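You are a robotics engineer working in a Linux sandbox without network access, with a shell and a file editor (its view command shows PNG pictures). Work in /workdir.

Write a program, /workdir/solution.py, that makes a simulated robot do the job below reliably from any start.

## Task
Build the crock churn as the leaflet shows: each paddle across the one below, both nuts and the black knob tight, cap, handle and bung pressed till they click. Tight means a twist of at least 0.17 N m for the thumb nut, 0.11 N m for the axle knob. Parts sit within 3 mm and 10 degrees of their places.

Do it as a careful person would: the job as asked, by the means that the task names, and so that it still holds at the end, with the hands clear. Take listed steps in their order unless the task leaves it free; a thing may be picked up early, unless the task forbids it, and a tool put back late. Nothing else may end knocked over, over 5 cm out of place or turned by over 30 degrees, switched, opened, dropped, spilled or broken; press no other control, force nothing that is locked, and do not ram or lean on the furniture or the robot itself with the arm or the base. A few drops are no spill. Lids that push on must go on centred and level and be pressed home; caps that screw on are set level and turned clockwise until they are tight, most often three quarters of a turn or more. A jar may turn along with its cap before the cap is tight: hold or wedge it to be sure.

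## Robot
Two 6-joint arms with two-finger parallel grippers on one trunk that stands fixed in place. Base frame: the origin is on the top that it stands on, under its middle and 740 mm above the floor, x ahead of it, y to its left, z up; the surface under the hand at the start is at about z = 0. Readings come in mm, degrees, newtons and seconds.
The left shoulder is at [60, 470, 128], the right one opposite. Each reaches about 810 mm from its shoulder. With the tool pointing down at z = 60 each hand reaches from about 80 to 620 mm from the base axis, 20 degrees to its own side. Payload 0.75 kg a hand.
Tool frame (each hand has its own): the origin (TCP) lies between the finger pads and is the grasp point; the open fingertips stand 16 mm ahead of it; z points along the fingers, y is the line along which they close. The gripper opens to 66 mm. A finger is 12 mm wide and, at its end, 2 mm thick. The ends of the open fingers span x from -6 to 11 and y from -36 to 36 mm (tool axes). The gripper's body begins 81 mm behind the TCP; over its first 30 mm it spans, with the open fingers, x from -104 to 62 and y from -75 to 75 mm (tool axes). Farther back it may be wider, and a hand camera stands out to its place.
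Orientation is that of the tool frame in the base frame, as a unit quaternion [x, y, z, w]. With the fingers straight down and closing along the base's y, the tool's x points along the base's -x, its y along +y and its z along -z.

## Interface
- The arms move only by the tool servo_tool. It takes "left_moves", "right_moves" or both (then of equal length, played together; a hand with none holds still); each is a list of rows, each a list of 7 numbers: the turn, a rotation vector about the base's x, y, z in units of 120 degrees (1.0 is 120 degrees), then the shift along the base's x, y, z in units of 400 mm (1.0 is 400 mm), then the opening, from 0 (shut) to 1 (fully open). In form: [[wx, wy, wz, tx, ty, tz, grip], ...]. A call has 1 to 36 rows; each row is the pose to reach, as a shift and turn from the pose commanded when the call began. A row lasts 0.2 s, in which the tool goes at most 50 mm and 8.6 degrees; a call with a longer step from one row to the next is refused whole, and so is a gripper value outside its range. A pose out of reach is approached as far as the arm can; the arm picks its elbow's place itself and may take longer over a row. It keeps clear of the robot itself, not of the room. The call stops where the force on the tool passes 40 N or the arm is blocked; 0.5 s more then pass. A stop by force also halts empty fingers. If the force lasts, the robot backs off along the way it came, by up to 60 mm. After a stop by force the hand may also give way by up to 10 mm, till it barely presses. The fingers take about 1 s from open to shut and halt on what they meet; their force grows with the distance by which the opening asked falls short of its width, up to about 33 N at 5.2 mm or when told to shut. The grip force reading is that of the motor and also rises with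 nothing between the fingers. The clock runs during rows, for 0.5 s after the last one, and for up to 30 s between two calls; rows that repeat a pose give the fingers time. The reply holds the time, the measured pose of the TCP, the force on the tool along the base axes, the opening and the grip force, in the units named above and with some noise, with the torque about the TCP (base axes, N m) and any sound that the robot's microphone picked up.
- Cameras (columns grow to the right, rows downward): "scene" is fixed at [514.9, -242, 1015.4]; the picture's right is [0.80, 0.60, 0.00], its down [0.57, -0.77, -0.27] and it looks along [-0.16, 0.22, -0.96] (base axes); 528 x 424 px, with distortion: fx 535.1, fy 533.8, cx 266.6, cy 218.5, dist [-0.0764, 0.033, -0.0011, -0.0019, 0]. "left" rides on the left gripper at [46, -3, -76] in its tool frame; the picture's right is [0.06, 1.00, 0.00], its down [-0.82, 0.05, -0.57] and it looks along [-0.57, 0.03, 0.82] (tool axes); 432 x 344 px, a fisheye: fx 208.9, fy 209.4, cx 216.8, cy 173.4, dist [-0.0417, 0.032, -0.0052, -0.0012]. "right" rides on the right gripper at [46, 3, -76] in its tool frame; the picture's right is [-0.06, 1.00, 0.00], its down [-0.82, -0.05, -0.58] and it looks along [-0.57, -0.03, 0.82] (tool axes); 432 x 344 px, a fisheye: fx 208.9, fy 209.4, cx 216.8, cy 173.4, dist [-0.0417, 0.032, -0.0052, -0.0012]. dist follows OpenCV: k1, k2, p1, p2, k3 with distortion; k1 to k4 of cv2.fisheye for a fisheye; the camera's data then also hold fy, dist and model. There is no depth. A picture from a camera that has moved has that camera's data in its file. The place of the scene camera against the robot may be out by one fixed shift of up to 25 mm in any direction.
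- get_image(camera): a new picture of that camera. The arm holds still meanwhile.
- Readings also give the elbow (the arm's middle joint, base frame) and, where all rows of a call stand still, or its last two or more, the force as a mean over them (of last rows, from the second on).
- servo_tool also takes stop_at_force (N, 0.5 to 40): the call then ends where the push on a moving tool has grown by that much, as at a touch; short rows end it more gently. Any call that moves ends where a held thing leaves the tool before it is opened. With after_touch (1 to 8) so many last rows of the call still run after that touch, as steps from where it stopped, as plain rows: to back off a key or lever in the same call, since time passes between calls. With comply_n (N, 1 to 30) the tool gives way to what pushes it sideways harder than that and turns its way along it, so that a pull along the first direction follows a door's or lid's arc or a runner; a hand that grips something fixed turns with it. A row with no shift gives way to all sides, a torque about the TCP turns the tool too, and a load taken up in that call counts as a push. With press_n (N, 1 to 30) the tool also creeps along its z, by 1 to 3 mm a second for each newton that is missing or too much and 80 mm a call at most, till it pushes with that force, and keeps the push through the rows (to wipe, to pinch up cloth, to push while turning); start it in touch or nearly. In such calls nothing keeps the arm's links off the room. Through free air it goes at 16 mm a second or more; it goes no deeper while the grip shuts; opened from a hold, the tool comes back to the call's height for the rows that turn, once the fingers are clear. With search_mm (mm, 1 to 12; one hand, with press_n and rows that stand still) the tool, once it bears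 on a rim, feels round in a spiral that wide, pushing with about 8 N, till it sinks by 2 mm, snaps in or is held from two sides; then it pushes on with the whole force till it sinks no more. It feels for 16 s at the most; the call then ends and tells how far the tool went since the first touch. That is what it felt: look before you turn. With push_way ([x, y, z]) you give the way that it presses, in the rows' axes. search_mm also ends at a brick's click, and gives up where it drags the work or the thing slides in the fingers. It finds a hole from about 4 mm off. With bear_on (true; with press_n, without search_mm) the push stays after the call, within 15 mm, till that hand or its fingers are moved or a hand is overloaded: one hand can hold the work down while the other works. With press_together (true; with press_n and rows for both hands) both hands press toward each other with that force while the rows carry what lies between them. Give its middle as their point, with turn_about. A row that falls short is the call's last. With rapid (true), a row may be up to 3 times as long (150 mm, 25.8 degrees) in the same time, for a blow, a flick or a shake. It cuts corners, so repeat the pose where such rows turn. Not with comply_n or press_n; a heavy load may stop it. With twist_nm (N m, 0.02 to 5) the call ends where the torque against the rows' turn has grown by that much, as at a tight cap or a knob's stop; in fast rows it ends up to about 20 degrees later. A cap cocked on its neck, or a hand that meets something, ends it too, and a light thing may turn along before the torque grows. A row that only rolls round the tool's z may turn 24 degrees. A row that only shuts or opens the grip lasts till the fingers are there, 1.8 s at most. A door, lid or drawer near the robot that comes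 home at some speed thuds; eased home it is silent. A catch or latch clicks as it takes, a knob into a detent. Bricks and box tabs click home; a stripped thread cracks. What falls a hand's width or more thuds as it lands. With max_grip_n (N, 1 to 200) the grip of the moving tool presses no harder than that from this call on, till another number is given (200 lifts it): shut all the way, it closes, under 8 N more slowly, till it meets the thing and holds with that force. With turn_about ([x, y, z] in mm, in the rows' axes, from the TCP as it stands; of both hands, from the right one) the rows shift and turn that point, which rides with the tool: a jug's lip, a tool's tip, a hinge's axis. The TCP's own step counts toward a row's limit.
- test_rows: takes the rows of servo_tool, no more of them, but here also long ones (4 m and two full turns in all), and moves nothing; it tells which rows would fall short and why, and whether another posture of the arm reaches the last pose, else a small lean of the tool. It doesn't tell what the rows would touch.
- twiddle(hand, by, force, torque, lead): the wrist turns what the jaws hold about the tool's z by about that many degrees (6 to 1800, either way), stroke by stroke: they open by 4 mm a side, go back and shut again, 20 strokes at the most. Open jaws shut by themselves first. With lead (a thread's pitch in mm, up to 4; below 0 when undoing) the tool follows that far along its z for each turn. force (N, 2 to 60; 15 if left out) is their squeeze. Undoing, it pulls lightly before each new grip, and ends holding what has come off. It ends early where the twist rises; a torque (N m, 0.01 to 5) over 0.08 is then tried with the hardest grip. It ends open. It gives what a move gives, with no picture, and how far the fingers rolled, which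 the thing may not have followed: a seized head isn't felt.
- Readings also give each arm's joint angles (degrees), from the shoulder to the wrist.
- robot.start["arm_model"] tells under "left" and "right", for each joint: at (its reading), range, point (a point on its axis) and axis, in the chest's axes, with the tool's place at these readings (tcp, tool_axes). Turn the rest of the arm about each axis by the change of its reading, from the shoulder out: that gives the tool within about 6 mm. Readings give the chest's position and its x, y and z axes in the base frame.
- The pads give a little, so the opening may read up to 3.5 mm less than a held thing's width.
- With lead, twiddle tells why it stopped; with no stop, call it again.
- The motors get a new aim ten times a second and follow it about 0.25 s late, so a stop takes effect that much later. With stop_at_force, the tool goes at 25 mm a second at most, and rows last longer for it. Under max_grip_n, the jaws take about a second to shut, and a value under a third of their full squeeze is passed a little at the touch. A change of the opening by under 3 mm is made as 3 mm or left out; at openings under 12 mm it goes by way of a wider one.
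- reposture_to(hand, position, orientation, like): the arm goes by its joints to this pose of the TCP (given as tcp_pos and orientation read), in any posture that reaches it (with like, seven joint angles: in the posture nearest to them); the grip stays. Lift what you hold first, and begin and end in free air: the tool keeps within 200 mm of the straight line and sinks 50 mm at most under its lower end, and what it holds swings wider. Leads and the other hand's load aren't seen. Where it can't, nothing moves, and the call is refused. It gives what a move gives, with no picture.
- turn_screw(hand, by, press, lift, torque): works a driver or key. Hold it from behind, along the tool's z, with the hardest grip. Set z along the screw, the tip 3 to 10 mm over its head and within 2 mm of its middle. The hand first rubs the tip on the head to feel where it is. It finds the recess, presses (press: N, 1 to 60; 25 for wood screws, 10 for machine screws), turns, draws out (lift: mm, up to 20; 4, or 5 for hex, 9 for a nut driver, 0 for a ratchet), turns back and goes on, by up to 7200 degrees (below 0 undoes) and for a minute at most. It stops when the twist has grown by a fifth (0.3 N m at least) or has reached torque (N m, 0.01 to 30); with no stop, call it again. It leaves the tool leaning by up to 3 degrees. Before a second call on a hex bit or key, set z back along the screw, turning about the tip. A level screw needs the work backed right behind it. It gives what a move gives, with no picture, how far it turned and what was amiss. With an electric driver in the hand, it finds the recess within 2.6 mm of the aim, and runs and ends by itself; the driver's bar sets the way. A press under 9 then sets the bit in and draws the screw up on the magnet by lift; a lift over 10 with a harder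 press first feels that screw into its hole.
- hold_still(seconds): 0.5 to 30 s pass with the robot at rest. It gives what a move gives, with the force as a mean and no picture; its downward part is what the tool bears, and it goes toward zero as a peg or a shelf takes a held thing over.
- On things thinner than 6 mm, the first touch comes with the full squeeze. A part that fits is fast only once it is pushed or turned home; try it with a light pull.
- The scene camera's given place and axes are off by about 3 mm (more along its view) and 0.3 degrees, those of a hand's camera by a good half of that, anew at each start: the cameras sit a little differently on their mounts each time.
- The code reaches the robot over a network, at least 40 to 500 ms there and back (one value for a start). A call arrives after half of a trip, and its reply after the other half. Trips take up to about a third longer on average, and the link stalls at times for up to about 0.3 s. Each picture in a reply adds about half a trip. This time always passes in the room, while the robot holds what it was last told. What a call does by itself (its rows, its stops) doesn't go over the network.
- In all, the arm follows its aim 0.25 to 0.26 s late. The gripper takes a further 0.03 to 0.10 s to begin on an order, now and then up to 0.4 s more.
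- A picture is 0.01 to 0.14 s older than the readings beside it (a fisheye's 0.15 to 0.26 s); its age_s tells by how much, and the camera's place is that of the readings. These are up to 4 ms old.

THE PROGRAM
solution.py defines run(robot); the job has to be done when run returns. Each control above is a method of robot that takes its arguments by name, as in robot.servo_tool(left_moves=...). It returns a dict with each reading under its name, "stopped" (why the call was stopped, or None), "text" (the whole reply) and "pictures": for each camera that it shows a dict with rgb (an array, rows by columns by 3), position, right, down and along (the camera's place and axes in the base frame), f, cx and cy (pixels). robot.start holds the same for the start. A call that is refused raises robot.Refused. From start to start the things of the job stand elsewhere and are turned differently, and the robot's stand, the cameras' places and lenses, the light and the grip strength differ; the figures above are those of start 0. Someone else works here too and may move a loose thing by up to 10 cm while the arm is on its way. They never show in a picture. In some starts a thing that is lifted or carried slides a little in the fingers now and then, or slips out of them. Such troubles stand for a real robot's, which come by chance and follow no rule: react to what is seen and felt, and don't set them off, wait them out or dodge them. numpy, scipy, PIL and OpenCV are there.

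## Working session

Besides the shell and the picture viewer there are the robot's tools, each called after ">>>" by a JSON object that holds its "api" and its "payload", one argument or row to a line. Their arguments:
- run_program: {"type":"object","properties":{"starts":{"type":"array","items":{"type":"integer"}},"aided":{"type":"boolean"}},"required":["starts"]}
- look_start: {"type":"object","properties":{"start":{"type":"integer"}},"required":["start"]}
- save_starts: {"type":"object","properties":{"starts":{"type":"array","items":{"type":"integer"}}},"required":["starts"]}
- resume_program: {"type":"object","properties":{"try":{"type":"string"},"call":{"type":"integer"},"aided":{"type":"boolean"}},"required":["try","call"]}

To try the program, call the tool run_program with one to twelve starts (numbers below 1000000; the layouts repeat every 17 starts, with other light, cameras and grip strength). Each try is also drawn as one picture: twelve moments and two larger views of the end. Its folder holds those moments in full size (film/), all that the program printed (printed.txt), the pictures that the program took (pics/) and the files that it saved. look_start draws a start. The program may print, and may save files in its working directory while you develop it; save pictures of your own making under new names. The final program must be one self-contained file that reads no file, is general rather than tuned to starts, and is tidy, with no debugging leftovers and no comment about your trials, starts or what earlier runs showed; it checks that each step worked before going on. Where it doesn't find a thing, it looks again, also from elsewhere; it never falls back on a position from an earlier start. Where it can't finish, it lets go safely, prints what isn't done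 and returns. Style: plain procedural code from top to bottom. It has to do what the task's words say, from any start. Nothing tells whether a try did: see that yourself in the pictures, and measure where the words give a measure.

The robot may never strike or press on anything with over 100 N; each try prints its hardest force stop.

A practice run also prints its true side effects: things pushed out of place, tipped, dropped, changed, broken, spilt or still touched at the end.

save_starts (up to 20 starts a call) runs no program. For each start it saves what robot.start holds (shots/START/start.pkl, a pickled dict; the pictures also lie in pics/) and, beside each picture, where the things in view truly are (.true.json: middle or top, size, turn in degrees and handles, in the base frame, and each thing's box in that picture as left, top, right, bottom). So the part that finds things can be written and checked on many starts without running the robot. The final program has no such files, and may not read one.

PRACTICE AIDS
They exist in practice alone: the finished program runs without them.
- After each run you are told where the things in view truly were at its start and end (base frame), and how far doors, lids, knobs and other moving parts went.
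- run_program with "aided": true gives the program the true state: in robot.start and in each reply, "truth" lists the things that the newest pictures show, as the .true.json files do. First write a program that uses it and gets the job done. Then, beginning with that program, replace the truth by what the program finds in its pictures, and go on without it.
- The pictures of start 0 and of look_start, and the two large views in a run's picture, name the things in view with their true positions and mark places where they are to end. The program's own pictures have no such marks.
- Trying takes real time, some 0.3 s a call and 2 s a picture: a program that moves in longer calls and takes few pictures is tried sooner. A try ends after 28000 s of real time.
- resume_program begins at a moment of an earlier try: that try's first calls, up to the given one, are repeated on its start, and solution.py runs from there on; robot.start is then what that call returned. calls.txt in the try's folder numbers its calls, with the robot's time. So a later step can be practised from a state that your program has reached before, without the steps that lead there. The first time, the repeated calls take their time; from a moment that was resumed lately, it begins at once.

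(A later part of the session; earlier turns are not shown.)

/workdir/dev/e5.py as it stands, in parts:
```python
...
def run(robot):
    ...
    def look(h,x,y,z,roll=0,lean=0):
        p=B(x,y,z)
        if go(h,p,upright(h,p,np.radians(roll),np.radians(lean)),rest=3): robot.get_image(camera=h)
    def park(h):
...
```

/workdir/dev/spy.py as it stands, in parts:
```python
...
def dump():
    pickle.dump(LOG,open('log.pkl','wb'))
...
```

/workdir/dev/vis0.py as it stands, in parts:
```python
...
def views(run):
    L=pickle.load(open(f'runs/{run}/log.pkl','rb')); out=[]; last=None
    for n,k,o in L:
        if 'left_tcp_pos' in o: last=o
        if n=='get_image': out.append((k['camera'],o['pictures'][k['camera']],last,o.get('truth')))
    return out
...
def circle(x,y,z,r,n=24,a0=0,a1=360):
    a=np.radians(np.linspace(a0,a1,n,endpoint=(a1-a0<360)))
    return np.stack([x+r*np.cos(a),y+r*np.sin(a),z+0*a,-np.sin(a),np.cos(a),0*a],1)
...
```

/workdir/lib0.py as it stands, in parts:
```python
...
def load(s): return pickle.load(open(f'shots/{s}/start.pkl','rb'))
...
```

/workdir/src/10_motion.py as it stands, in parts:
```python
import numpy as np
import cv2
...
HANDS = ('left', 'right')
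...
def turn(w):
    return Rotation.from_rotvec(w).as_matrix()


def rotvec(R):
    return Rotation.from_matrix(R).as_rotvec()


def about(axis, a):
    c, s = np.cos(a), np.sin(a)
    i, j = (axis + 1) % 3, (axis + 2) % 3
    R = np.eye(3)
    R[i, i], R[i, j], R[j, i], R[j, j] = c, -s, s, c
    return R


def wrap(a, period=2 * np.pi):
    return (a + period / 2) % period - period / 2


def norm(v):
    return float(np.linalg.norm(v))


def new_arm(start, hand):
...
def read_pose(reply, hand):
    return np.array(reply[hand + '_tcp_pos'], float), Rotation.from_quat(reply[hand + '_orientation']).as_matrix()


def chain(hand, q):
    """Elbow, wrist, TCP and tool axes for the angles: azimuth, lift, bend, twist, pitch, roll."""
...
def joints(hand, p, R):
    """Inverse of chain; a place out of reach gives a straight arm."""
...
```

View /workdir/pics/a.png

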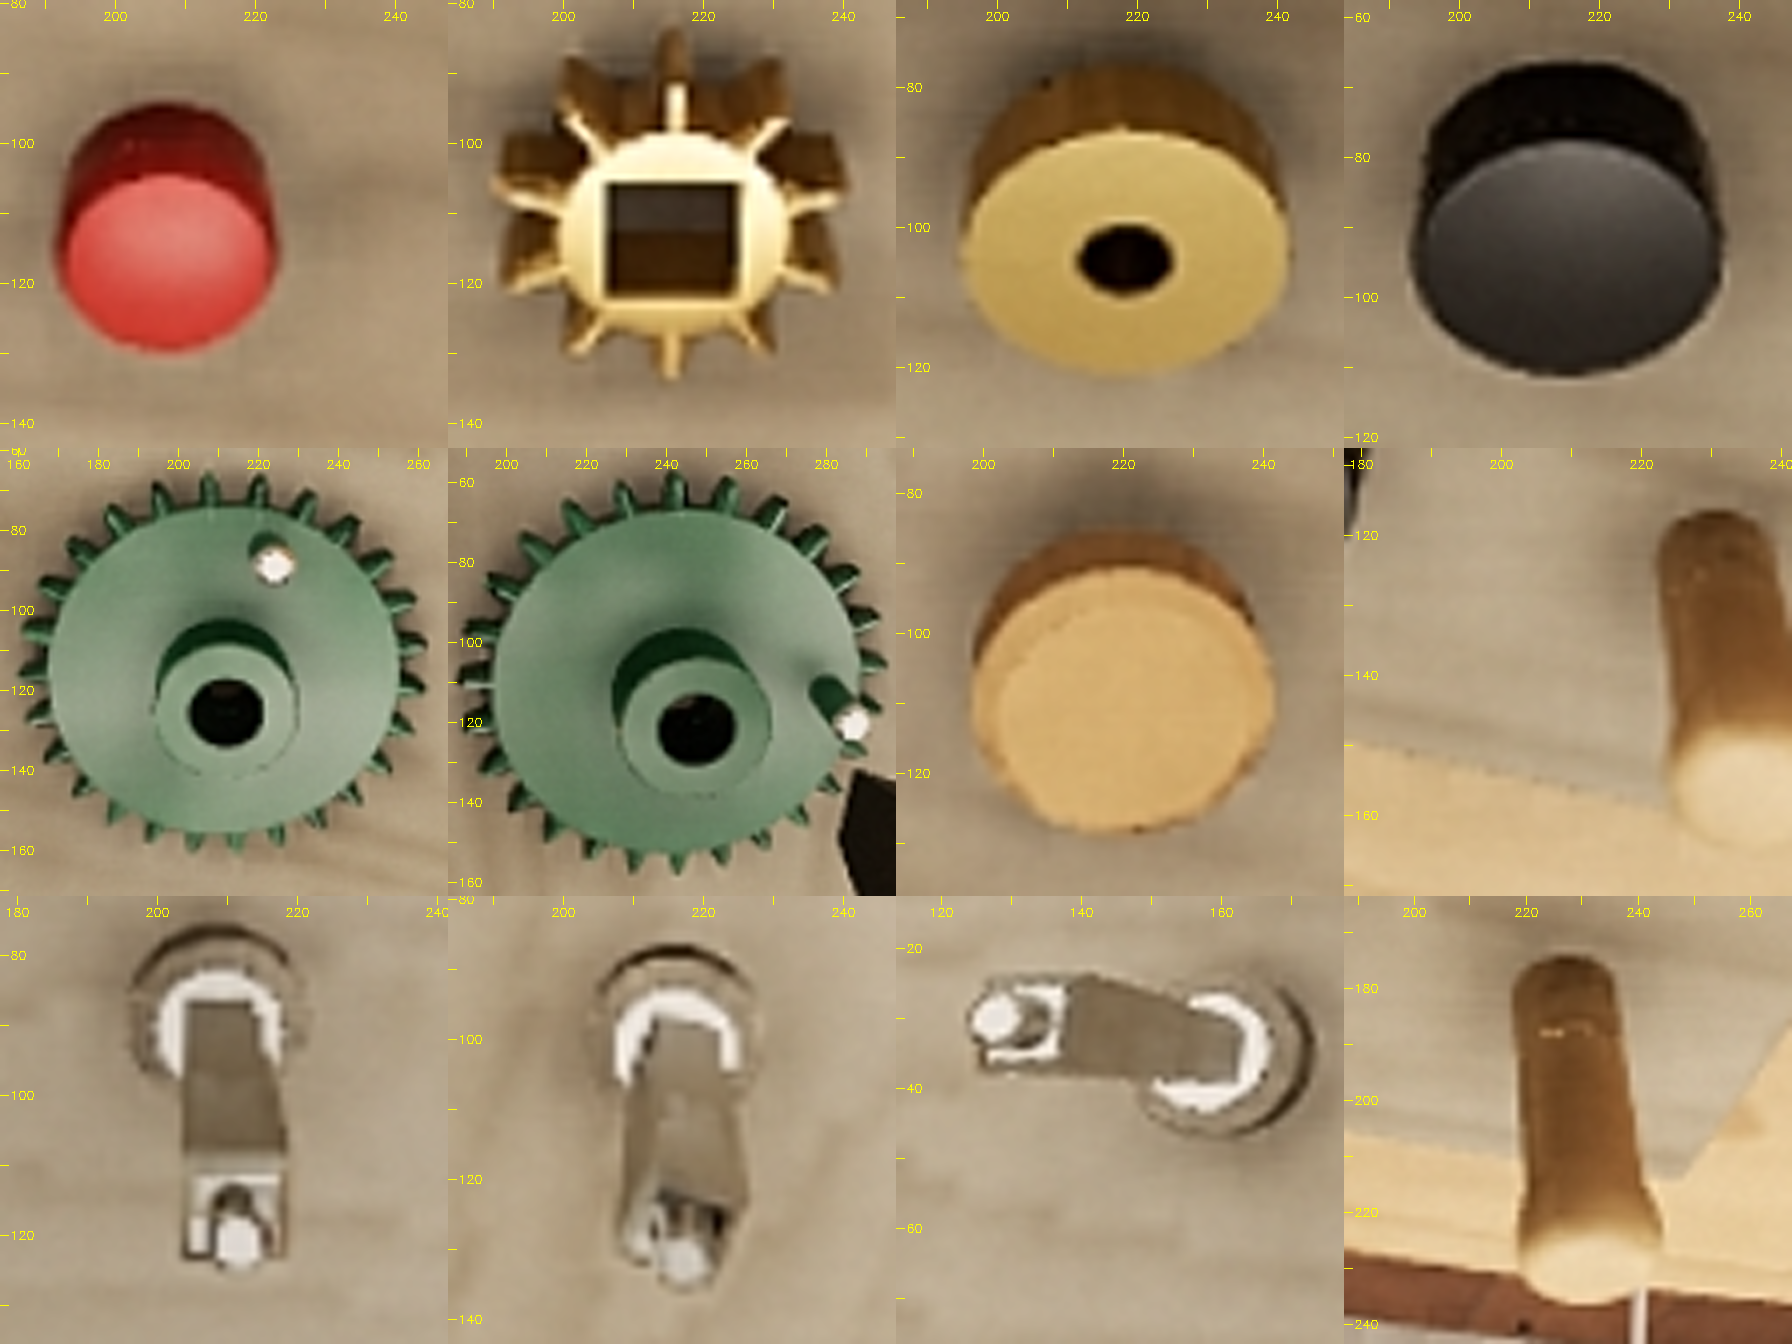

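```bash
cd /workdir && cat > src/20_vision.py <<'E'


# ---------------------------------------------------------------- pictures and edge fits

def pose(p=(0, 0, 0), R=np.eye(3)):
    T = np.eye(4)
    T[:3, :3], T[:3, 3] = R, p
    return T


def flat(x=0., y=0., z=0., yaw=0.):
    return pose((x, y, z), about(2, yaw))


def apply(T, P):
    return np.asarray(P, float) @ T[:3, :3].T + T[:3, 3]


def yaw_of(T):
    return np.arctan2(T[1, 0], T[0, 0])


def nudged(T, d):
    """T shifted by d[:3] and turned by d[3:], both in its own axes."""
    return T @ pose(d[:3], turn(d[3:]))


def apart(A, B):
    """The nudge that takes A to B."""
    D = inv(A) @ B
    return np.r_[D[:3, 3], rotvec(D[:3, :3])]


def camera_pose(pic):
    return pose(pic['position'], Rotation.from_matrix(np.column_stack([pic['right'], pic['down'], pic['along']])).as_matrix())


def pixels(view, X):
    """Pixels of points given in the camera's axes."""
    k, x, y, z = view['dist'], X[..., 0], X[..., 1], X[..., 2]
    if view['model'] == 'fisheye':
        r = np.hypot(x, y) + 1e-9
        t = np.arctan2(r, z)
        t2 = t * t
        s = t * (1 + t2 * (k[0] + t2 * (k[1] + t2 * (k[2] + t2 * k[3])))) / r
        a, b = x * s, y * s
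    else:
        x, y = x / z, y / z
        r = x * x + y * y
        s = 1 + r * (k[0] + r * (k[1] + r * k[4]))
        a, b = x * s + 2 * k[2] * x * y + k[3] * (r + 2 * x * x), y * s + k[2] * (r + 2 * y * y) + 2 * k[3] * x * y
    return np.stack([view['f'] * a + view['cx'], view['fy'] * b + view['cy']], -1)


def sample(image, uv, how=cv2.INTER_LINEAR):
    uv = np.asarray(uv, np.float32)
    if uv.ndim == 2:
        return sample(image, uv[None], how)[0] if len(uv) else np.zeros((0,) + image.shape[2:])
    return cv2.remap(image, uv[..., 0], uv[..., 1], how)


def as_view(pic):
    """A picture with a mask of where neither the black fingers nor the lens's border hide the scene."""
    view = dict(pic, image=pic['rgb'].astype(np.float32))
    dark = (cv2.blur(pic['rgb'].max(2), (3, 3)) < 62).astype(np.uint8)
    dark = cv2.morphologyEx(dark, cv2.MORPH_OPEN, np.ones((3, 3)))
    labels = cv2.connectedComponents(dark)[1]
    hidden = np.isin(labels, np.r_[labels[0], labels[-1], labels[:, 0], labels[:, -1]]) & (dark > 0)
    hidden[:2] = hidden[-2:] = hidden[:, :2] = hidden[:, -2:] = True
    view['clear'] = 1 - cv2.dilate(hidden.astype(np.uint8), np.ones((7, 7)))
    return view


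def rod(r, z0, z1, x=0., y=0., bore=0.):
    return dict(at=np.array([x, y]), r=r, z=(z0, z1), bore=bore)


def block(hx, hy, z0, z1, x=0., y=0.):
    return dict(at=np.array([x, y]), half=np.array([hx, hy]), z=(z0, z1))


def ring(r, z, x=0., y=0.):
    """Edge points of a level circle: place and tangent."""
    a = np.linspace(0, 2 * np.pi, int(8 + 2.2 * r), endpoint=False)
    return np.column_stack([x + r * np.cos(a), y + r * np.sin(a), z + 0 * a, -np.sin(a), np.cos(a), 0 * a])


def stroke(a, b):
    a, b = np.array(a, float), np.array(b, float)
    n = max(1, int(norm(b - a) / 2.6))
    return np.column_stack([a + np.outer((np.arange(n) + .5) / n, b - a), np.tile((b - a) / norm(b - a), (n, 1))])


def frame(hx, hy, z, x=0., y=0.):
    c = [(x + i * hx, y + j * hy, z) for i, j in ((-1, -1), (1, -1), (1, 1), (-1, 1))]
    return np.vstack([stroke(c[i - 1], c[i]) for i in range(4)])


def shaded(solids, P, eye):
    """Which of the points P the solids hide from the eye."""
    D, out = eye - P + 1e-9, np.zeros(len(P), bool)
    for s in solids:
        ends = (np.array([s['z'][0] + .15, s['z'][1] - .15])[:, None] - P[:, 2]) / D[:, 2]
        t0, t1 = np.maximum(ends.min(0), 0), np.minimum(ends.max(0), 1)
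        p, d = P[:, :2] - s['at'], D[:, :2]
        if 'r' in s:
            nearest = np.clip(-(p * d).sum(1) / (d * d).sum(1), t0, t1)
            far = [np.hypot(*(p + t[:, None] * d).T) for t in (nearest, t0, t1)]
            out |= (t0 < t1) & (far[0] < s['r'] - .15) & (np.maximum(far[1], far[2]) > s['bore'] + .15 * (s['bore'] > 0))
        else:
            ends = (np.array([-1, 1])[:, None, None] * (s['half'] - .15) - p) / d
            out |= np.maximum(t0, ends.min(0).max(1)) < np.minimum(t1, ends.max(0).min(1))
    return out


def outline(shape, eye):
    """The edges of a shape that can be seen from the eye, given in the shape's own axes."""
    edges = list(shape.get('marks', []))
    for s in shape['solids']:
        (x, y), (z0, z1) = s['at'], s['z']
        if 'r' in s:
            edges += [ring(s['r'], z, x, y) for z in s['z']] + ([ring(s['bore'], z1, x, y)] if s['bore'] else [])
            d = eye[:2] - s['at']
            sides = [np.arctan2(d[1], d[0]) + i * np.arccos(s['r'] / norm(d)) for i in (-1, 1) if norm(d) > 1.2 * s['r']]
            corners = [s['at'] + s['r'] * np.array([np.cos(a), np.sin(a)]) for a in sides]
        else:
            edges += [frame(*s['half'], z, x, y) for z in s['z']]
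            corners = [s['at'] + s['half'] * (i, j) for i in (-1, 1) for j in (-1, 1)]
        edges += [stroke((*c, z0), (*c, z1))[1::2] for c in corners]
    E = np.vstack(edges)
    return E[~shaded(shape['solids'] + shape.get('unseen', []), E[:, :3], eye)]


def seen_edges(view, shape, T, others=()):
    """Edge points of a shape at T (camera axes) that nothing hides, with their pixels and normals in the picture."""
    E = outline(shape, inv(T)[:3, 3])
    for other, U in others:
        E = E[~shaded(other['solids'] + other.get('unseen', []), apply(inv(U) @ T, E[:, :3]), inv(U)[:3, 3])]
    uv = pixels(view, apply(T, E[:, :3]))
    along = pixels(view, apply(T, E[:, :3] + .1 * E[:, 3:])) - uv
    normal = along[:, ::-1] * (1, -1) / (np.linalg.norm(along, axis=1)[:, None] + 1e-12)
    ok = sample(view['clear'], uv, cv2.INTER_NEAREST) > 0
    return E[ok, :3], uv[ok], normal[ok]


def nearest_edges(view, uv, normal, reach):
    """How far along each normal the picture's edge lies, and how strong it is."""
    s = np.arange(-np.ceil(reach) - 1, np.ceil(reach) + 1.1, .5)
    line = uv[:, None] + s[:, None] * normal[:, None]
    side = .8 * normal[:, None, ::-1] * (1, -1)
    profile = sum(sample(view['image'], line + i * side, cv2.INTER_CUBIC) for i in (-1, 0, 1)) / 3
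    g = np.linalg.norm(profile[:, 2:] - profile[:, :-2], axis=2)
    peak = (g[:, 1:-1] >= g[:, :-2]) & (g[:, 1:-1] > g[:, 2:])
    worth = np.where(peak, np.sqrt(g[:, 1:-1]) * np.exp(-.5 * (s[2:-2] / reach) ** 2), 0)
    i, k = worth.argmax(1) + 1, np.arange(len(uv))
    a, b, c = g[k, i - 1], g[k, i], g[k, i + 1]
    return s[i + 1] + .25 * np.clip((a - c) / (a - 2 * b + c - 1e-9), -2, 2), b * (worth.max(1) > 0)


def fit(view, shape, T, spread, others=(), reaches=(4, 3, 2, 1.5, 1.2), prior=None):
    """Fit a shape to the picture from T (camera axes). spread is how far it may be from the prior pose, per
    axis of nudged. Gives the pose, what the picture tells about it, and the share of its edges that were met."""
    prior = T if prior is None else prior
    stiff = np.diag(1 / np.square(spread)) if np.ndim(spread) == 1 else inv(spread)
    for reach in reaches:
        P, uv, normal = seen_edges(view, shape, T, others)
        if len(P) < 8:
            return T, np.zeros((6, 6)), 0.
        off, strength = nearest_edges(view, uv, normal, reach)
        J = np.column_stack([((pixels(view, apply(nudged(T, d), P)) - uv) * normal).sum(1) / 1e-3 for d in np.eye(6) * 1e-3])
        d, back = np.zeros(6), apart(T, prior)
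        for _ in range(6):
            w = np.clip((strength - 5) / 25, 0, 1) / (1 + ((off - J @ d) / (.25 * reach)) ** 2) / .5 ** 2
            told = J.T @ (J * w[:, None])
            d = np.linalg.solve(told + stiff, J.T @ (w * off) + stiff @ back)
        T = nudged(T, d)
    met = np.clip((strength - 5) / 10, 0, 1) * np.exp(-.5 * ((off - J @ d) / .6) ** 2)
    return T, told, float(met.sum() / (len(met) + 5))
E
sed -i 's/^import numpy as np$/import numpy as np\nfrom numpy.linalg import inv/' src/10_motion.py
cat > dev/env.py <<'E'
import pickle,glob,sys,json,time
for _f in sorted(glob.glob('/workdir/src/*.py')): exec(compile(open(_f).read(),_f,'exec'))
np.set_printoptions(suppress=True,precision=2,linewidth=200)
def loadrun(run):
    L=pickle.load(open(f'/workdir/runs/{run}/log.pkl','rb')); out=[]; last=None
    for i,(n,k,o) in enumerate(L):
        if 'left_tcp_pos' in o: last=o
        if n=='get_image':
            v=as_view(o['pictures'][k['camera']]); v.update(hand=k['camera'],reply=last,truth=o.get('truth'),call=i); out.append(v)
    return L,out
def zoom(rgb,box,sc):
    x0,y0,x1,y1=box
    return cv2.resize(rgb[y0:y1,x0:x1],None,fx=sc,fy=sc,interpolation=cv2.INTER_CUBIC)[...,::-1].copy()
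def overlay(v,items,size=440,half=None,label=''):
    uvs=[seen_edges(v,it[0],it[1],it[2] if len(it)>2 else ())[1] for it in items]; uv=np.vstack(uvs)
    if len(uv)==0: uv=np.array([[216.,172]])
    c=(uv.min(0)+uv.max(0))/2; H,W=v['rgb'].shape[:2]; h=int(half or min(np.ptp(uv,axis=0).max()/2+10,H/2))
    x0=int(np.clip(c[0]-h,0,W-2*h)); y0=int(np.clip(c[1]-h,0,H-2*h)); sc=size/(2*h)
    im=zoom(v['rgb'],(x0,y0,x0+2*h,y0+2*h),sc)
    for u,col in zip(uvs,[(0,255,0),(255,0,255),(255,255,0),(0,0,255)]*9):
        for a,b in u: cv2.circle(im,(int(round((a-x0+.5)*sc-.5)),int(round((b-y0+.5)*sc-.5))),1,col,-1)
    cv2.putText(im,label,(3,14),0,.5,(0,255,255),1)
    return im
def tile(ims,cols,out='/workdir/pics/a.png'):
    H=max(i.shape[0] for i in ims); W=max(i.shape[1] for i in ims)
    ims=[cv2.copyMakeBorder(i,0,H-i.shape[0],0,W-i.shape[1],0) for i in ims]
    while len(ims)%cols: ims.append(ims[0]*0)
    cv2.imwrite(out,np.vstack([np.hstack(ims[i:i+cols]) for i in range(0,len(ims),cols)]))
def tr(truth,name): return [t for t in truth if name in t['name']]
def tpose(t): return flat(t['centre'][0],t['centre'][1],t['foot_top_z'][0],np.radians(t['yaw']))
E
cat > dev/cal1.py <<'E'
exec(open('dev/env.py').read())
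def lug(s): return [stroke((s*81,-10,80),(s*81,10,80))]+[stroke((s*60,j*10,80),(s*81,j*10,80)) for j in (-1,1)]
CROCK=dict(solids=[rod(2.9,80,104,70),rod(2.9,80,104,-70)],unseen=[rod(58,0,80,bore=50),block(11,10,74,80,70),block(11,10,74,80,-70)],
   marks=[ring(58,80),ring(50,80),ring(11,16.4),ring(4,16.4)]+lug(1)+lug(-1))
out={}
ims=[]
for run,idx in [('007_start0',range(1,14)),('007_start8',range(1,14)),('007_start15',range(1,14))]:
    L,V=loadrun(run); st=L[0][2]
    for h in HANDS: new_arm(st,h)
    W=tpose(tr(st['truth'],'churn crock')[0]); rows=[]
    print(run)
    for i in idx:
        v=V[i]; h=v['hand']
        if h=='scene': continue
        mount=inv(pose(*read_pose(st,h)))@camera_pose(st['pictures'][h])
        C=camera_pose(v); T0=inv(C)@W; best=None
        for dx in (-12,-6,0,6,12):
          for dy in (-12,-6,0,6,12):
            r=fit(v,CROCK,nudged(T0,np.array([dx,dy,0,0,0,0.])),np.array([20,20,10,.08,.08,.1]),reaches=(6,5,4,3))
            if best is None or r[2]>best[2]: best=r
        T,H,sc=fit(v,CROCK,best[0],np.array([20,20,10,.08,.08,.1]))
        read=C@inv(mount); true=W@inv(T)@inv(mount)
        q=joints(h,read[:3,3],read[:3,:3]); qt=joints(h,true[:3,3],true[:3,:3])
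        print(i,h,'%.2f'%sc,'q',np.degrees(q).round(0),'dq',np.degrees(wrap(qt-q)),'dp',true[:3,3]-read[:3,3],'sd',np.sqrt(np.diag(inv(H)))*[1,1,1,57,57,57])
        rows.append((h,q,T,H,mount,sc))
        if i in (2,3,9,11): ims.append(overlay(v,[(CROCK,T)]))
    out[run]=(W,rows)
tile(ims,4); pickle.dump(out,open('/tmp/cal1.pkl','wb'))
E
time python3 dev/cal1.py
```

```text
007_start0
1 left 0.80 q [-63.  47.  32.   0. 106.   0.] dq [-0.73 -1.23 -0.66  3.02  0.22 -0.83] dp [ 4.62 -0.69 -7.09] sd [0.27 0.21 0.16 0.16 0.24 0.09]
2 left 0.48 q [-62.  50.  52.  -1.  88.   0.] dq [  0.09   6.45  11.44   1.75 -10.42   5.9 ] dp [ 0.82 12.79 -4.56] sd [0.19 0.2  0.16 0.16 0.21 0.16]
3 left 0.47 q [-63.  51.  54.   0.  87.  80.] dq [ 3.27  0.62  1.97 -4.94 -1.74  2.94] dp [ 9.    6.41 -4.35] sd [0.25 0.25 0.19 0.18 0.18 0.06]
4 left 0.40 q [-62.  51.  53.  -0.  87. 160.] dq [ 5.37  2.28  5.11 -8.29 -4.15  4.64] dp [12.76 12.54 -5.07] sd [0.29 0.28 0.17 0.2  0.25 0.11]
5 left 0.43 q [-62.  50.  52.  -0.  88.   0.] dq [ -2.63   7.12  12.52   6.09 -10.9   -4.29] dp [-7.53 11.09 -3.76] sd [0.18 0.2  0.17 0.16 0.22 0.22]
6 left 0.38 q [-62.  50.  53.  -0.  87. -80.] dq [ 4.39  4.95  8.34 -6.15 -6.88  6.35] dp [ 9.61 16.29 -0.28] sd [0.28 0.25 0.14 0.21 0.29 0.12]
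7 left 0.39 q [ -62.   50.   52.    0.   87. -160.] dq [ -0.33  -7.4  -11.81   2.8   11.22  -0.79] dp [ 8.3  -1.28 -2.55] sd [0.26 0.22 0.14 0.16 0.22 0.13]
8 left 0.44 q [-63.  50.  53.  -0.  88.   0.] dq [ -2.1    6.58  11.67   5.25 -10.21  -3.84] dp [-5.56 10.97 -4.16] sd [0.17 0.21 0.16 0.16 0.22 0.25]
9 left 0.48 q [-63.  70.  84.  -0.  55.  -0.] dq [-1.69  1.5   4.29  5.61 -5.7  -4.22] dp [ 0.33  1.98 -6.9 ] sd [0.19 0.2  0.15 0.11 0.15 0.18]
10 left 0.77 q [-62.  31.  16.   0. 115.   0.] dq [-0.85 -1.41 -1.3   3.18  0.62 -0.97] dp [ 2.7  -0.24 -6.26] sd [0.19 0.14 0.1  0.12 0.19 0.06]
11 left 0.45 q [-57.  57.  67.   0.  81. -30.] dq [ 2.27 -1.51 -0.98 -2.62  0.54  3.28] dp [ 9.18  2.84 -6.9 ] sd [0.19 0.27 0.15 0.18 0.17 0.11]
12 left 0.68 q [-69.  50.  54.  -0.  86.  30.] dq [-0.45 -0.82 -0.14  2.41  0.1  -0.37] dp [ 4.34  1.29 -6.13] sd [0.15 0.14 0.09 0.11 0.15 0.08]
13 left 0.81 q [-63.  46.  30.  -0. 106.  -0.] dq [-0.75 -1.51 -1.17  3.04  0.61 -0.82] dp [ 4.55 -0.95 -7.09] sd [0.25 0.22 0.16 0.17 0.22 0.08]
007_start8
1 right 0.75 q [ 58.  49.  37.  -0. 105.   0.] dq [-0.24 -0.71 -0.58 -0.34  1.21  1.87] dp [ 1.75 -3.09 -2.94] sd [0.29 0.25 0.17 0.19 0.25 0.09]
2 right 0.67 q [57. 53. 57.  0. 85. -0.] dq [-0.17 -1.17 -1.35 -0.51  2.02  2.15] dp [ 1.93 -2.94 -2.85] sd [0.18 0.17 0.11 0.14 0.18 0.09]
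3 right 0.74 q [57. 52. 56. -0. 86. 80.] dq [-0.5  -0.55 -0.41  0.13  1.05  1.52] dp [ 2.19 -3.63 -2.52] sd [0.17 0.15 0.1  0.13 0.15 0.07]
4 right 0.74 q [ 57.  53.  56.  -0.  86. 160.] dq [-0.17 -0.11  0.25 -0.57  0.27  2.14] dp [ 1.85 -3.4  -2.24] sd [0.18 0.18 0.11 0.16 0.17 0.1 ]
5 right 0.67 q [58. 52. 56. -0. 86.  0.] dq [-0.28 -1.18 -1.42 -0.3   2.08  1.84] dp [ 2.1  -3.   -2.58] sd [0.19 0.17 0.11 0.14 0.19 0.09]
6 right 0.67 q [ 58.  52.  56.  -0.  86. -80.] dq [ 0.16 -1.24 -1.62 -1.24  2.25  2.35] dp [ 1.9  -2.59 -1.9 ] sd [0.18 0.16 0.11 0.13 0.16 0.06]
7 right 0.70 q [  58.   53.   57.   -0.   86. -160.] dq [-0.09 -0.6  -0.51 -0.77  1.    1.88] dp [ 2.21 -2.96 -2.41] sd [0.18 0.16 0.1  0.13 0.17 0.09]
8 right 0.69 q [57. 52. 56.  0. 86.  0.] dq [-0.19 -1.36 -1.75 -0.44  2.42  2.14] dp [ 1.98 -2.74 -2.32] sd [0.18 0.16 0.11 0.13 0.18 0.1 ]
9 right 0.66 q [59. 71. 86. -0. 55.  1.] dq [-0.59 -0.86 -0.84  0.33  2.01  1.51] dp [ 1.92 -4.   -3.92] sd [0.13 0.2  0.13 0.11 0.11 0.17]
10 right 0.71 q [ 57.  35.  24.  -0. 111.  -0.] dq [ 0.04 -0.93 -1.23 -0.84  1.56  1.93] dp [ 0.98 -2.79 -1.73] sd [0.26 0.16 0.1  0.14 0.26 0.07]
11 right 0.60 q [ 64.  54.  61.  -0.  83. -29.] dq [-0.56 -1.16 -1.51  0.07  2.43  1.49] dp [ 3.03 -3.8  -1.72] sd [0.16 0.15 0.1  0.11 0.16 0.09]
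12 right 0.59 q [52. 58. 67.  0. 81. 30.] dq [ 0.12 -1.46 -1.9  -0.89  2.63  2.46] dp [ 1.21 -1.86 -1.78] sd [0.16 0.17 0.11 0.13 0.16 0.1 ]
13 right 0.66 q [ 57.  52.  39.  -0. 102.   0.] dq [ 0.21 -1.5  -1.89 -0.96  2.21  2.38] dp [ 0.94 -1.28 -2.88] sd [0.31 0.24 0.21 0.18 0.27 0.1 ]
007_start15
1 right 0.74 q [ 57.  48.  35.   0. 105.  -0.] dq [-0.74  1.09  2.15  2.72 -1.67  1.05] dp [-3.03  0.74 -1.4 ] sd [0.26 0.22 0.18 0.17 0.23 0.09]
2 right 0.64 q [57. 53. 57. -0. 85. -0.] dq [-0.4   0.59  1.22  2.11 -1.2   1.6 ] dp [-3.72  1.45 -1.31] sd [0.17 0.17 0.11 0.13 0.17 0.09]
3 right 0.74 q [58. 53. 57.  0. 86. 80.] dq [-1.02  0.97  1.77  3.37 -1.87  0.4 ] dp [-2.88  1.16 -0.69] sd [0.16 0.13 0.11 0.11 0.15 0.06]
4 right 0.72 q [ 58.  53.  56.  -0.  86. 160.] dq [-0.43  1.61  2.82  2.23 -3.12  1.28] dp [-3.77  1.61 -0.95] sd [0.17 0.17 0.11 0.16 0.16 0.11]
5 right 0.67 q [57. 52. 56.  0. 86. -0.] dq [-0.76  0.6   1.22  2.71 -1.17  0.99] dp [-2.88  1.02 -0.97] sd [0.18 0.16 0.1  0.13 0.18 0.09]
6 right 0.70 q [ 58.  52.  56.  -0.  86. -80.] dq [-0.34  0.66  1.27  1.77 -1.35  1.21] dp [-2.97  1.4  -0.96] sd [0.16 0.17 0.11 0.15 0.14 0.06]
7 right 0.74 q [  58.   52.   56.   -0.   87. -160.] dq [-0.45  0.75  1.44  2.06 -1.77  0.99] dp [-2.6   2.12 -1.07] sd [0.15 0.14 0.1  0.12 0.15 0.08]
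8 right 0.71 q [57. 52. 56. -0. 86.  0.] dq [-1.    0.62  1.26  3.13 -1.09  0.58] dp [-2.61  0.33 -1.06] sd [0.17 0.16 0.1  0.13 0.16 0.09]
9 right 0.63 q [58. 72. 87. -0. 55. -0.] dq [-1.1   0.27  0.25  3.52  0.02  0.24] dp [-1.7  -0.35  0.76] sd [0.13 0.17 0.12 0.1  0.11 0.13]
10 right 0.73 q [ 57.  35.  23.   0. 112.  -0.] dq [-0.92  2.83  5.35  2.98 -3.73  0.82] dp [-2.75 -0.98 -1.26] sd [0.18 0.15 0.1  0.13 0.18 0.07]
11 right 0.64 q [ 64.  53.  60.   0.  83. -30.] dq [-1.14  0.67  1.11  3.34 -0.99  0.34] dp [-2.25 -0.04  0.23] sd [0.15 0.15 0.1  0.11 0.15 0.08]
12 right 0.58 q [52. 58. 67. -0. 81. 30.] dq [-0.82  0.34  0.79  2.86 -0.8   0.84] dp [-2.96  1.55 -1.16] sd [0.15 0.16 0.11 0.12 0.15 0.09]
13 right 0.72 q [ 58.  50.  37.   0. 103.   0.] dq [-0.68  0.89  1.79  2.61 -1.46  1.09] dp [-3.    1.13 -1.26] sd [0.26 0.22 0.19 0.17 0.23 0.09]
real	0m11.446s
user	0m10.963s
sys	0m0.439s
```

View /workdir/pics/a.png

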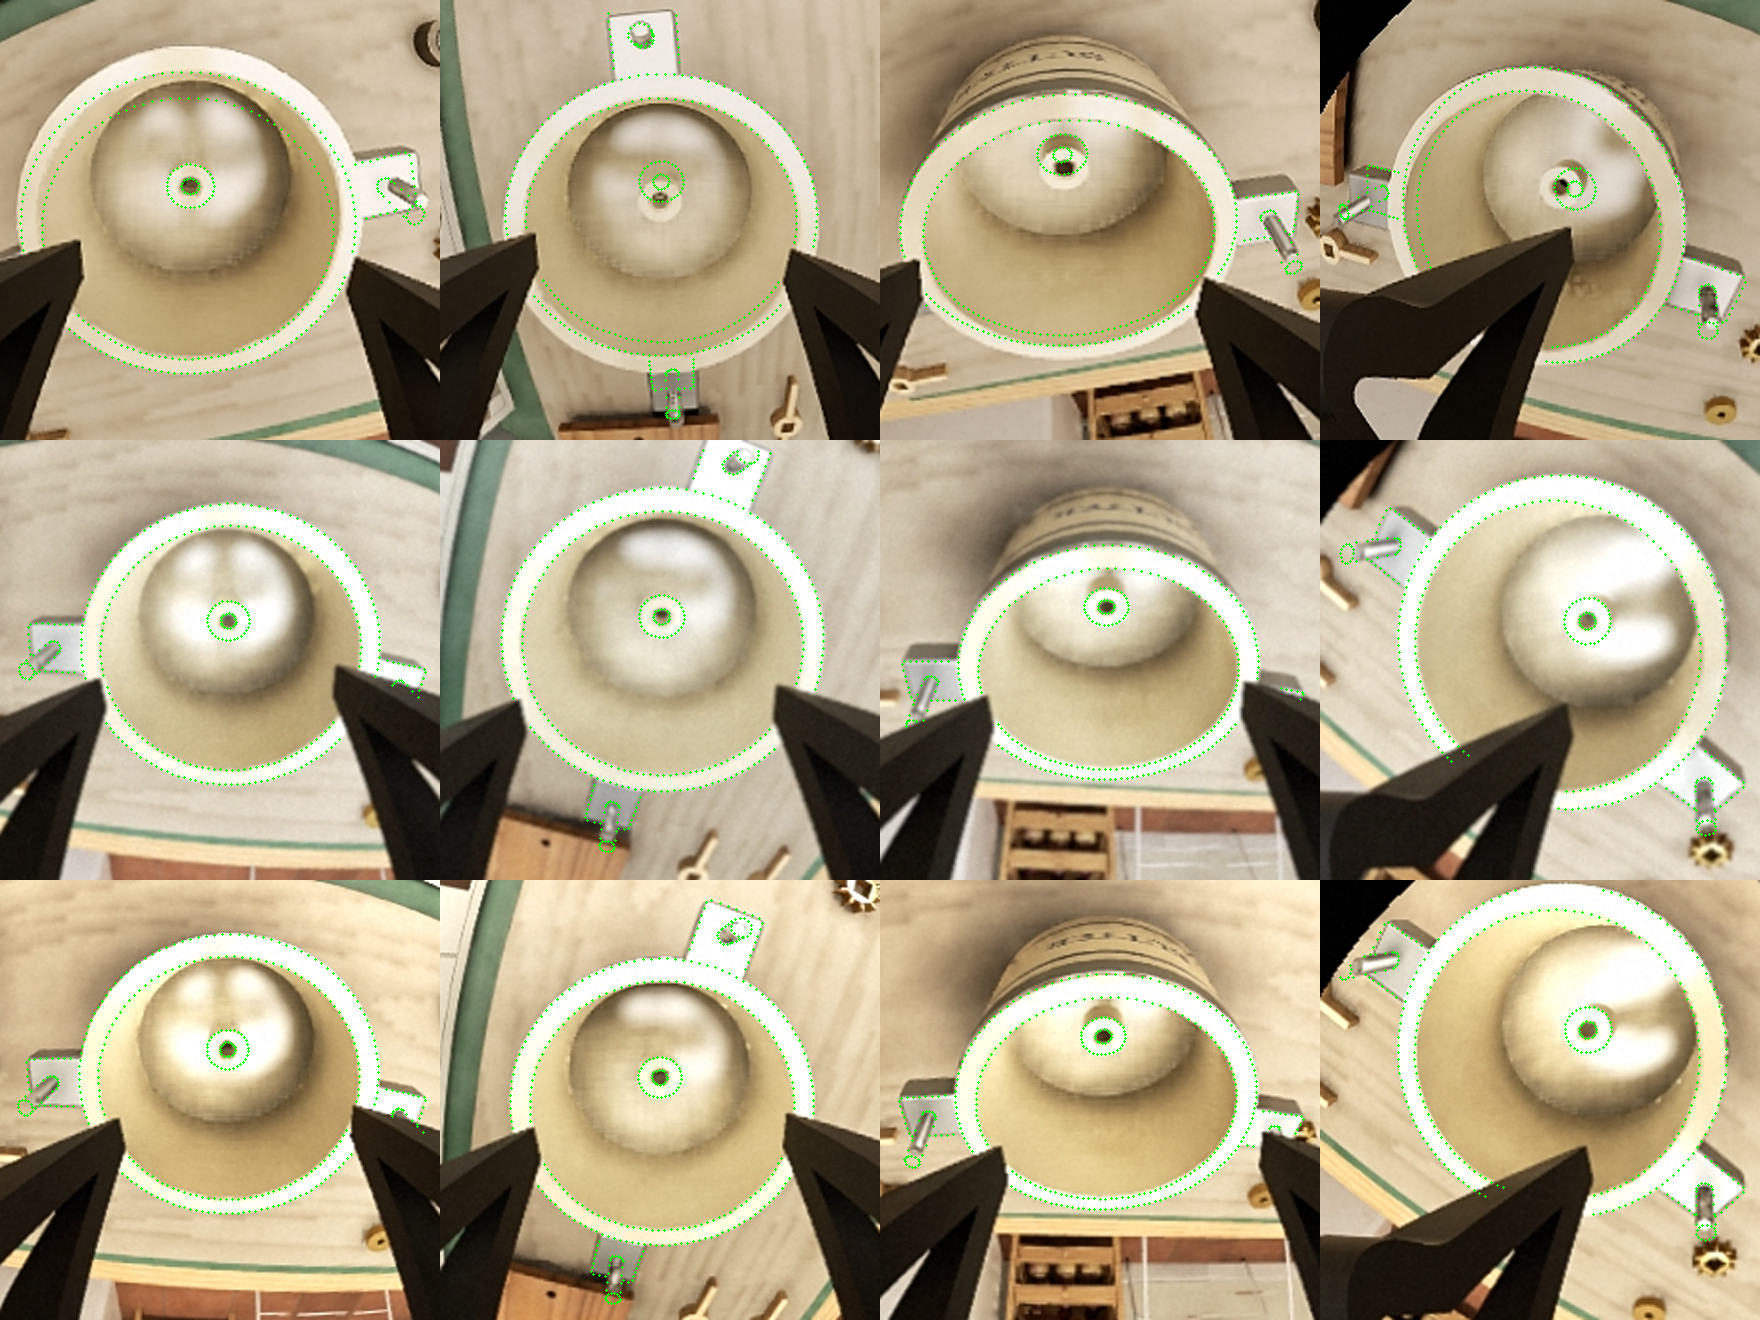

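```bash
cd /workdir && cat >> dev/env.py <<'E'
def bundle(make,par,free,items,reaches=(2.5,2,1.5,1.2,1.2),verbose=True):
    """items: [view,T,spread,prior]; fits dims and poses"""
    global shaded
    par=dict(par); par0=dict(par); real=shaded
    for reach in reaches:
        A=np.eye(len(free))*.3; b=np.array([par0[k]-par[k] for k in free])*.3; keep=[]
        for it in items:
            v,T,spread,prior=it
            eye=inv(T)[:3,3]; rec=[]
            def sh(s,P,e): rec.append(real(s,P,e)); return rec[-1]
            shaded=sh; E=outline(make(par),eye); shaded=lambda s,P,e: rec[0]
            uv=pixels(v,apply(T,E[:,:3])); al=pixels(v,apply(T,E[:,:3]+.1*E[:,3:]))-uv; n=al[:,::-1]*(1,-1)/(np.linalg.norm(al,axis=1)[:,None]+1e-12)
            Jp=np.column_stack([((pixels(v,apply(T,outline(make({**par,k:par[k]+1e-6}),eye)[:,:3]))-uv)*n).sum(1)/1e-6 for k in free])
            shaded=real
            J=np.column_stack([((pixels(v,apply(nudged(T,d),E[:,:3]))-uv)*n).sum(1)/1e-3 for d in np.eye(6)*1e-3])
            ok=sample(v['clear'],uv,cv2.INTER_NEAREST)>0
            off,st=nearest_edges(v,uv,n,reach); w=ok*np.clip((st-5)/25,0,1)/(1+(off/(.3*reach))**2)/.25
            K=np.diag(1/np.square(spread)); H=J.T@(J*w[:,None])+K; g=J.T@(w*off)+K@apart(T,prior); X=J.T@(Jp*w[:,None])
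            A+=Jp.T@(Jp*w[:,None])-X.T@np.linalg.solve(H,X); b+=Jp.T@(w*off)-X.T@np.linalg.solve(H,g); keep.append((H,g,X))
        d=np.linalg.solve(A,b)
        for k,x in zip(free,d): par[k]+=x
        for it,(H,g,X) in zip(items,keep): it[1]=nudged(it[1],np.linalg.solve(H,g-X@d))
    if verbose: print(' '.join('%s=%.2f(%.2f)'%(k,par[k],s) for k,s in zip(free,np.sqrt(np.diag(inv(A))))))
    return par
E
cat > dev/cal1.py <<'E'
exec(open('dev/env.py').read())
def crock(p):
    lug=lambda s:[stroke((s*p['lx'],-p['lw'],80),(s*p['lx'],p['lw'],80))]+[stroke((s*60,j*p['lw'],80),(s*p['lx'],j*p['lw'],80)) for j in (-1,1)]
    return dict(solids=[rod(p['sr'],80,p['st'],p['sx']),rod(p['sr'],80,p['st'],-p['sx'])],unseen=[rod(57.5,0,80,bore=51),block(11,9.5,74,80,69.5),block(11,9.5,74,80,-69.5)],
      marks=[ring(p['ro'],80),ring(p['ri'],80),ring(p['bo'],p['bz']),ring(p['bi'],p['bz'])]+lug(1)+lug(-1))
par=dict(lx=81,lw=10,sr=2.9,st=102,sx=70,ro=58,ri=50,bo=11,bi=4,bz=16.4)
items=[]; meta=[]; SP=np.array([20,20,10,.08,.08,.1])
for run,idx in [('007_start0',range(1,14)),('007_start8',range(1,14)),('007_start15',range(1,14))]:
    L,V=loadrun(run); st=L[0][2]
    for h in HANDS: new_arm(st,h)
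    W=tpose(tr(st['truth'],'churn crock')[0]); dq=np.zeros(6); n0=len(items)
    for i in idx:
        v=V[i]; h=v['hand']
        mount=inv(pose(*read_pose(st,h)))@camera_pose(st['pictures'][h])
        read=camera_pose(v)@inv(mount); q=joints(h,read[:3,3],read[:3,:3])
        T0=inv(pose(*chain(h,q+dq)[2:])@mount)@W; best=None
        for dx in (-6,0,6):
          for dy in (-6,0,6):
            r=fit(v,crock(par),nudged(T0,np.array([dx,dy,0,0,0,0.])),SP,reaches=(4,4,3,2))
            if best is None or r[2]>best[2]: best=r
        T,H,sc=fit(v,crock(par),best[0],SP)
        true=W@inv(T)@inv(mount)
        if i==1: dq=joints(h,true[:3,3],true[:3,:3])-q
        items.append([v,T,SP,T]); meta.append((run,h,q,mount,W,sc))
    print(run,[round(m[-1],2) for m in meta[n0:]])
    bundle(crock,par,[k for k in par if k!='lx'],[list(i) for i in items[n0:]])
par=bundle(crock,par,[k for k in par if k!='lx'],items)
out={}
for it,m in zip(items,meta):
    T,H,sc=fit(it[0],crock(par),it[1],SP); out.setdefault(m[0],[]).append((m[1],m[2],m[3],m[4],T,H,sc))
pickle.dump(out,open('/tmp/cal1.pkl','wb'))
tile([overlay(items[i][0],[(crock(par),items[i][1])],600) for i in (1,2,8,10,14,21)],3)
E
time python3 dev/cal1.py
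```

```text
007_start0 [0.81, 0.74, 0.77, 0.73, 0.73, 0.67, 0.7, 0.73, 0.71, 0.78, 0.72, 0.69, 0.82]
lw=9.95(0.03) sr=2.55(0.03) st=100.91(0.10) sx=71.05(0.07) ro=59.01(0.04) ri=50.61(0.04) bo=10.85(0.04) bi=4.20(0.04) bz=16.45(0.21)
007_start8 [0.75, 0.68, 0.75, 0.75, 0.68, 0.66, 0.7, 0.7, 0.66, 0.71, 0.62, 0.6, 0.67]
lw=9.95(0.03) sr=2.58(0.03) st=101.24(0.12) sx=71.26(0.07) ro=59.22(0.04) ri=50.79(0.04) bo=10.99(0.05) bi=3.97(0.04) bz=16.34(0.22)
007_start15 [0.74, 0.64, 0.72, 0.72, 0.68, 0.7, 0.74, 0.73, 0.62, 0.75, 0.64, 0.59, 0.72]
lw=10.04(0.03) sr=2.60(0.03) st=100.74(0.11) sx=71.26(0.07) ro=59.21(0.04) ri=50.53(0.04) bo=11.08(0.04) bi=4.17(0.04) bz=16.91(0.21)
lw=9.97(0.02) sr=2.58(0.02) st=100.93(0.07) sx=71.21(0.04) ro=59.14(0.02) ri=50.64(0.02) bo=10.96(0.02) bi=4.12(0.02) bz=16.54(0.12)
real	0m7.247s
user	0m7.197s
sys	0m0.287s
```

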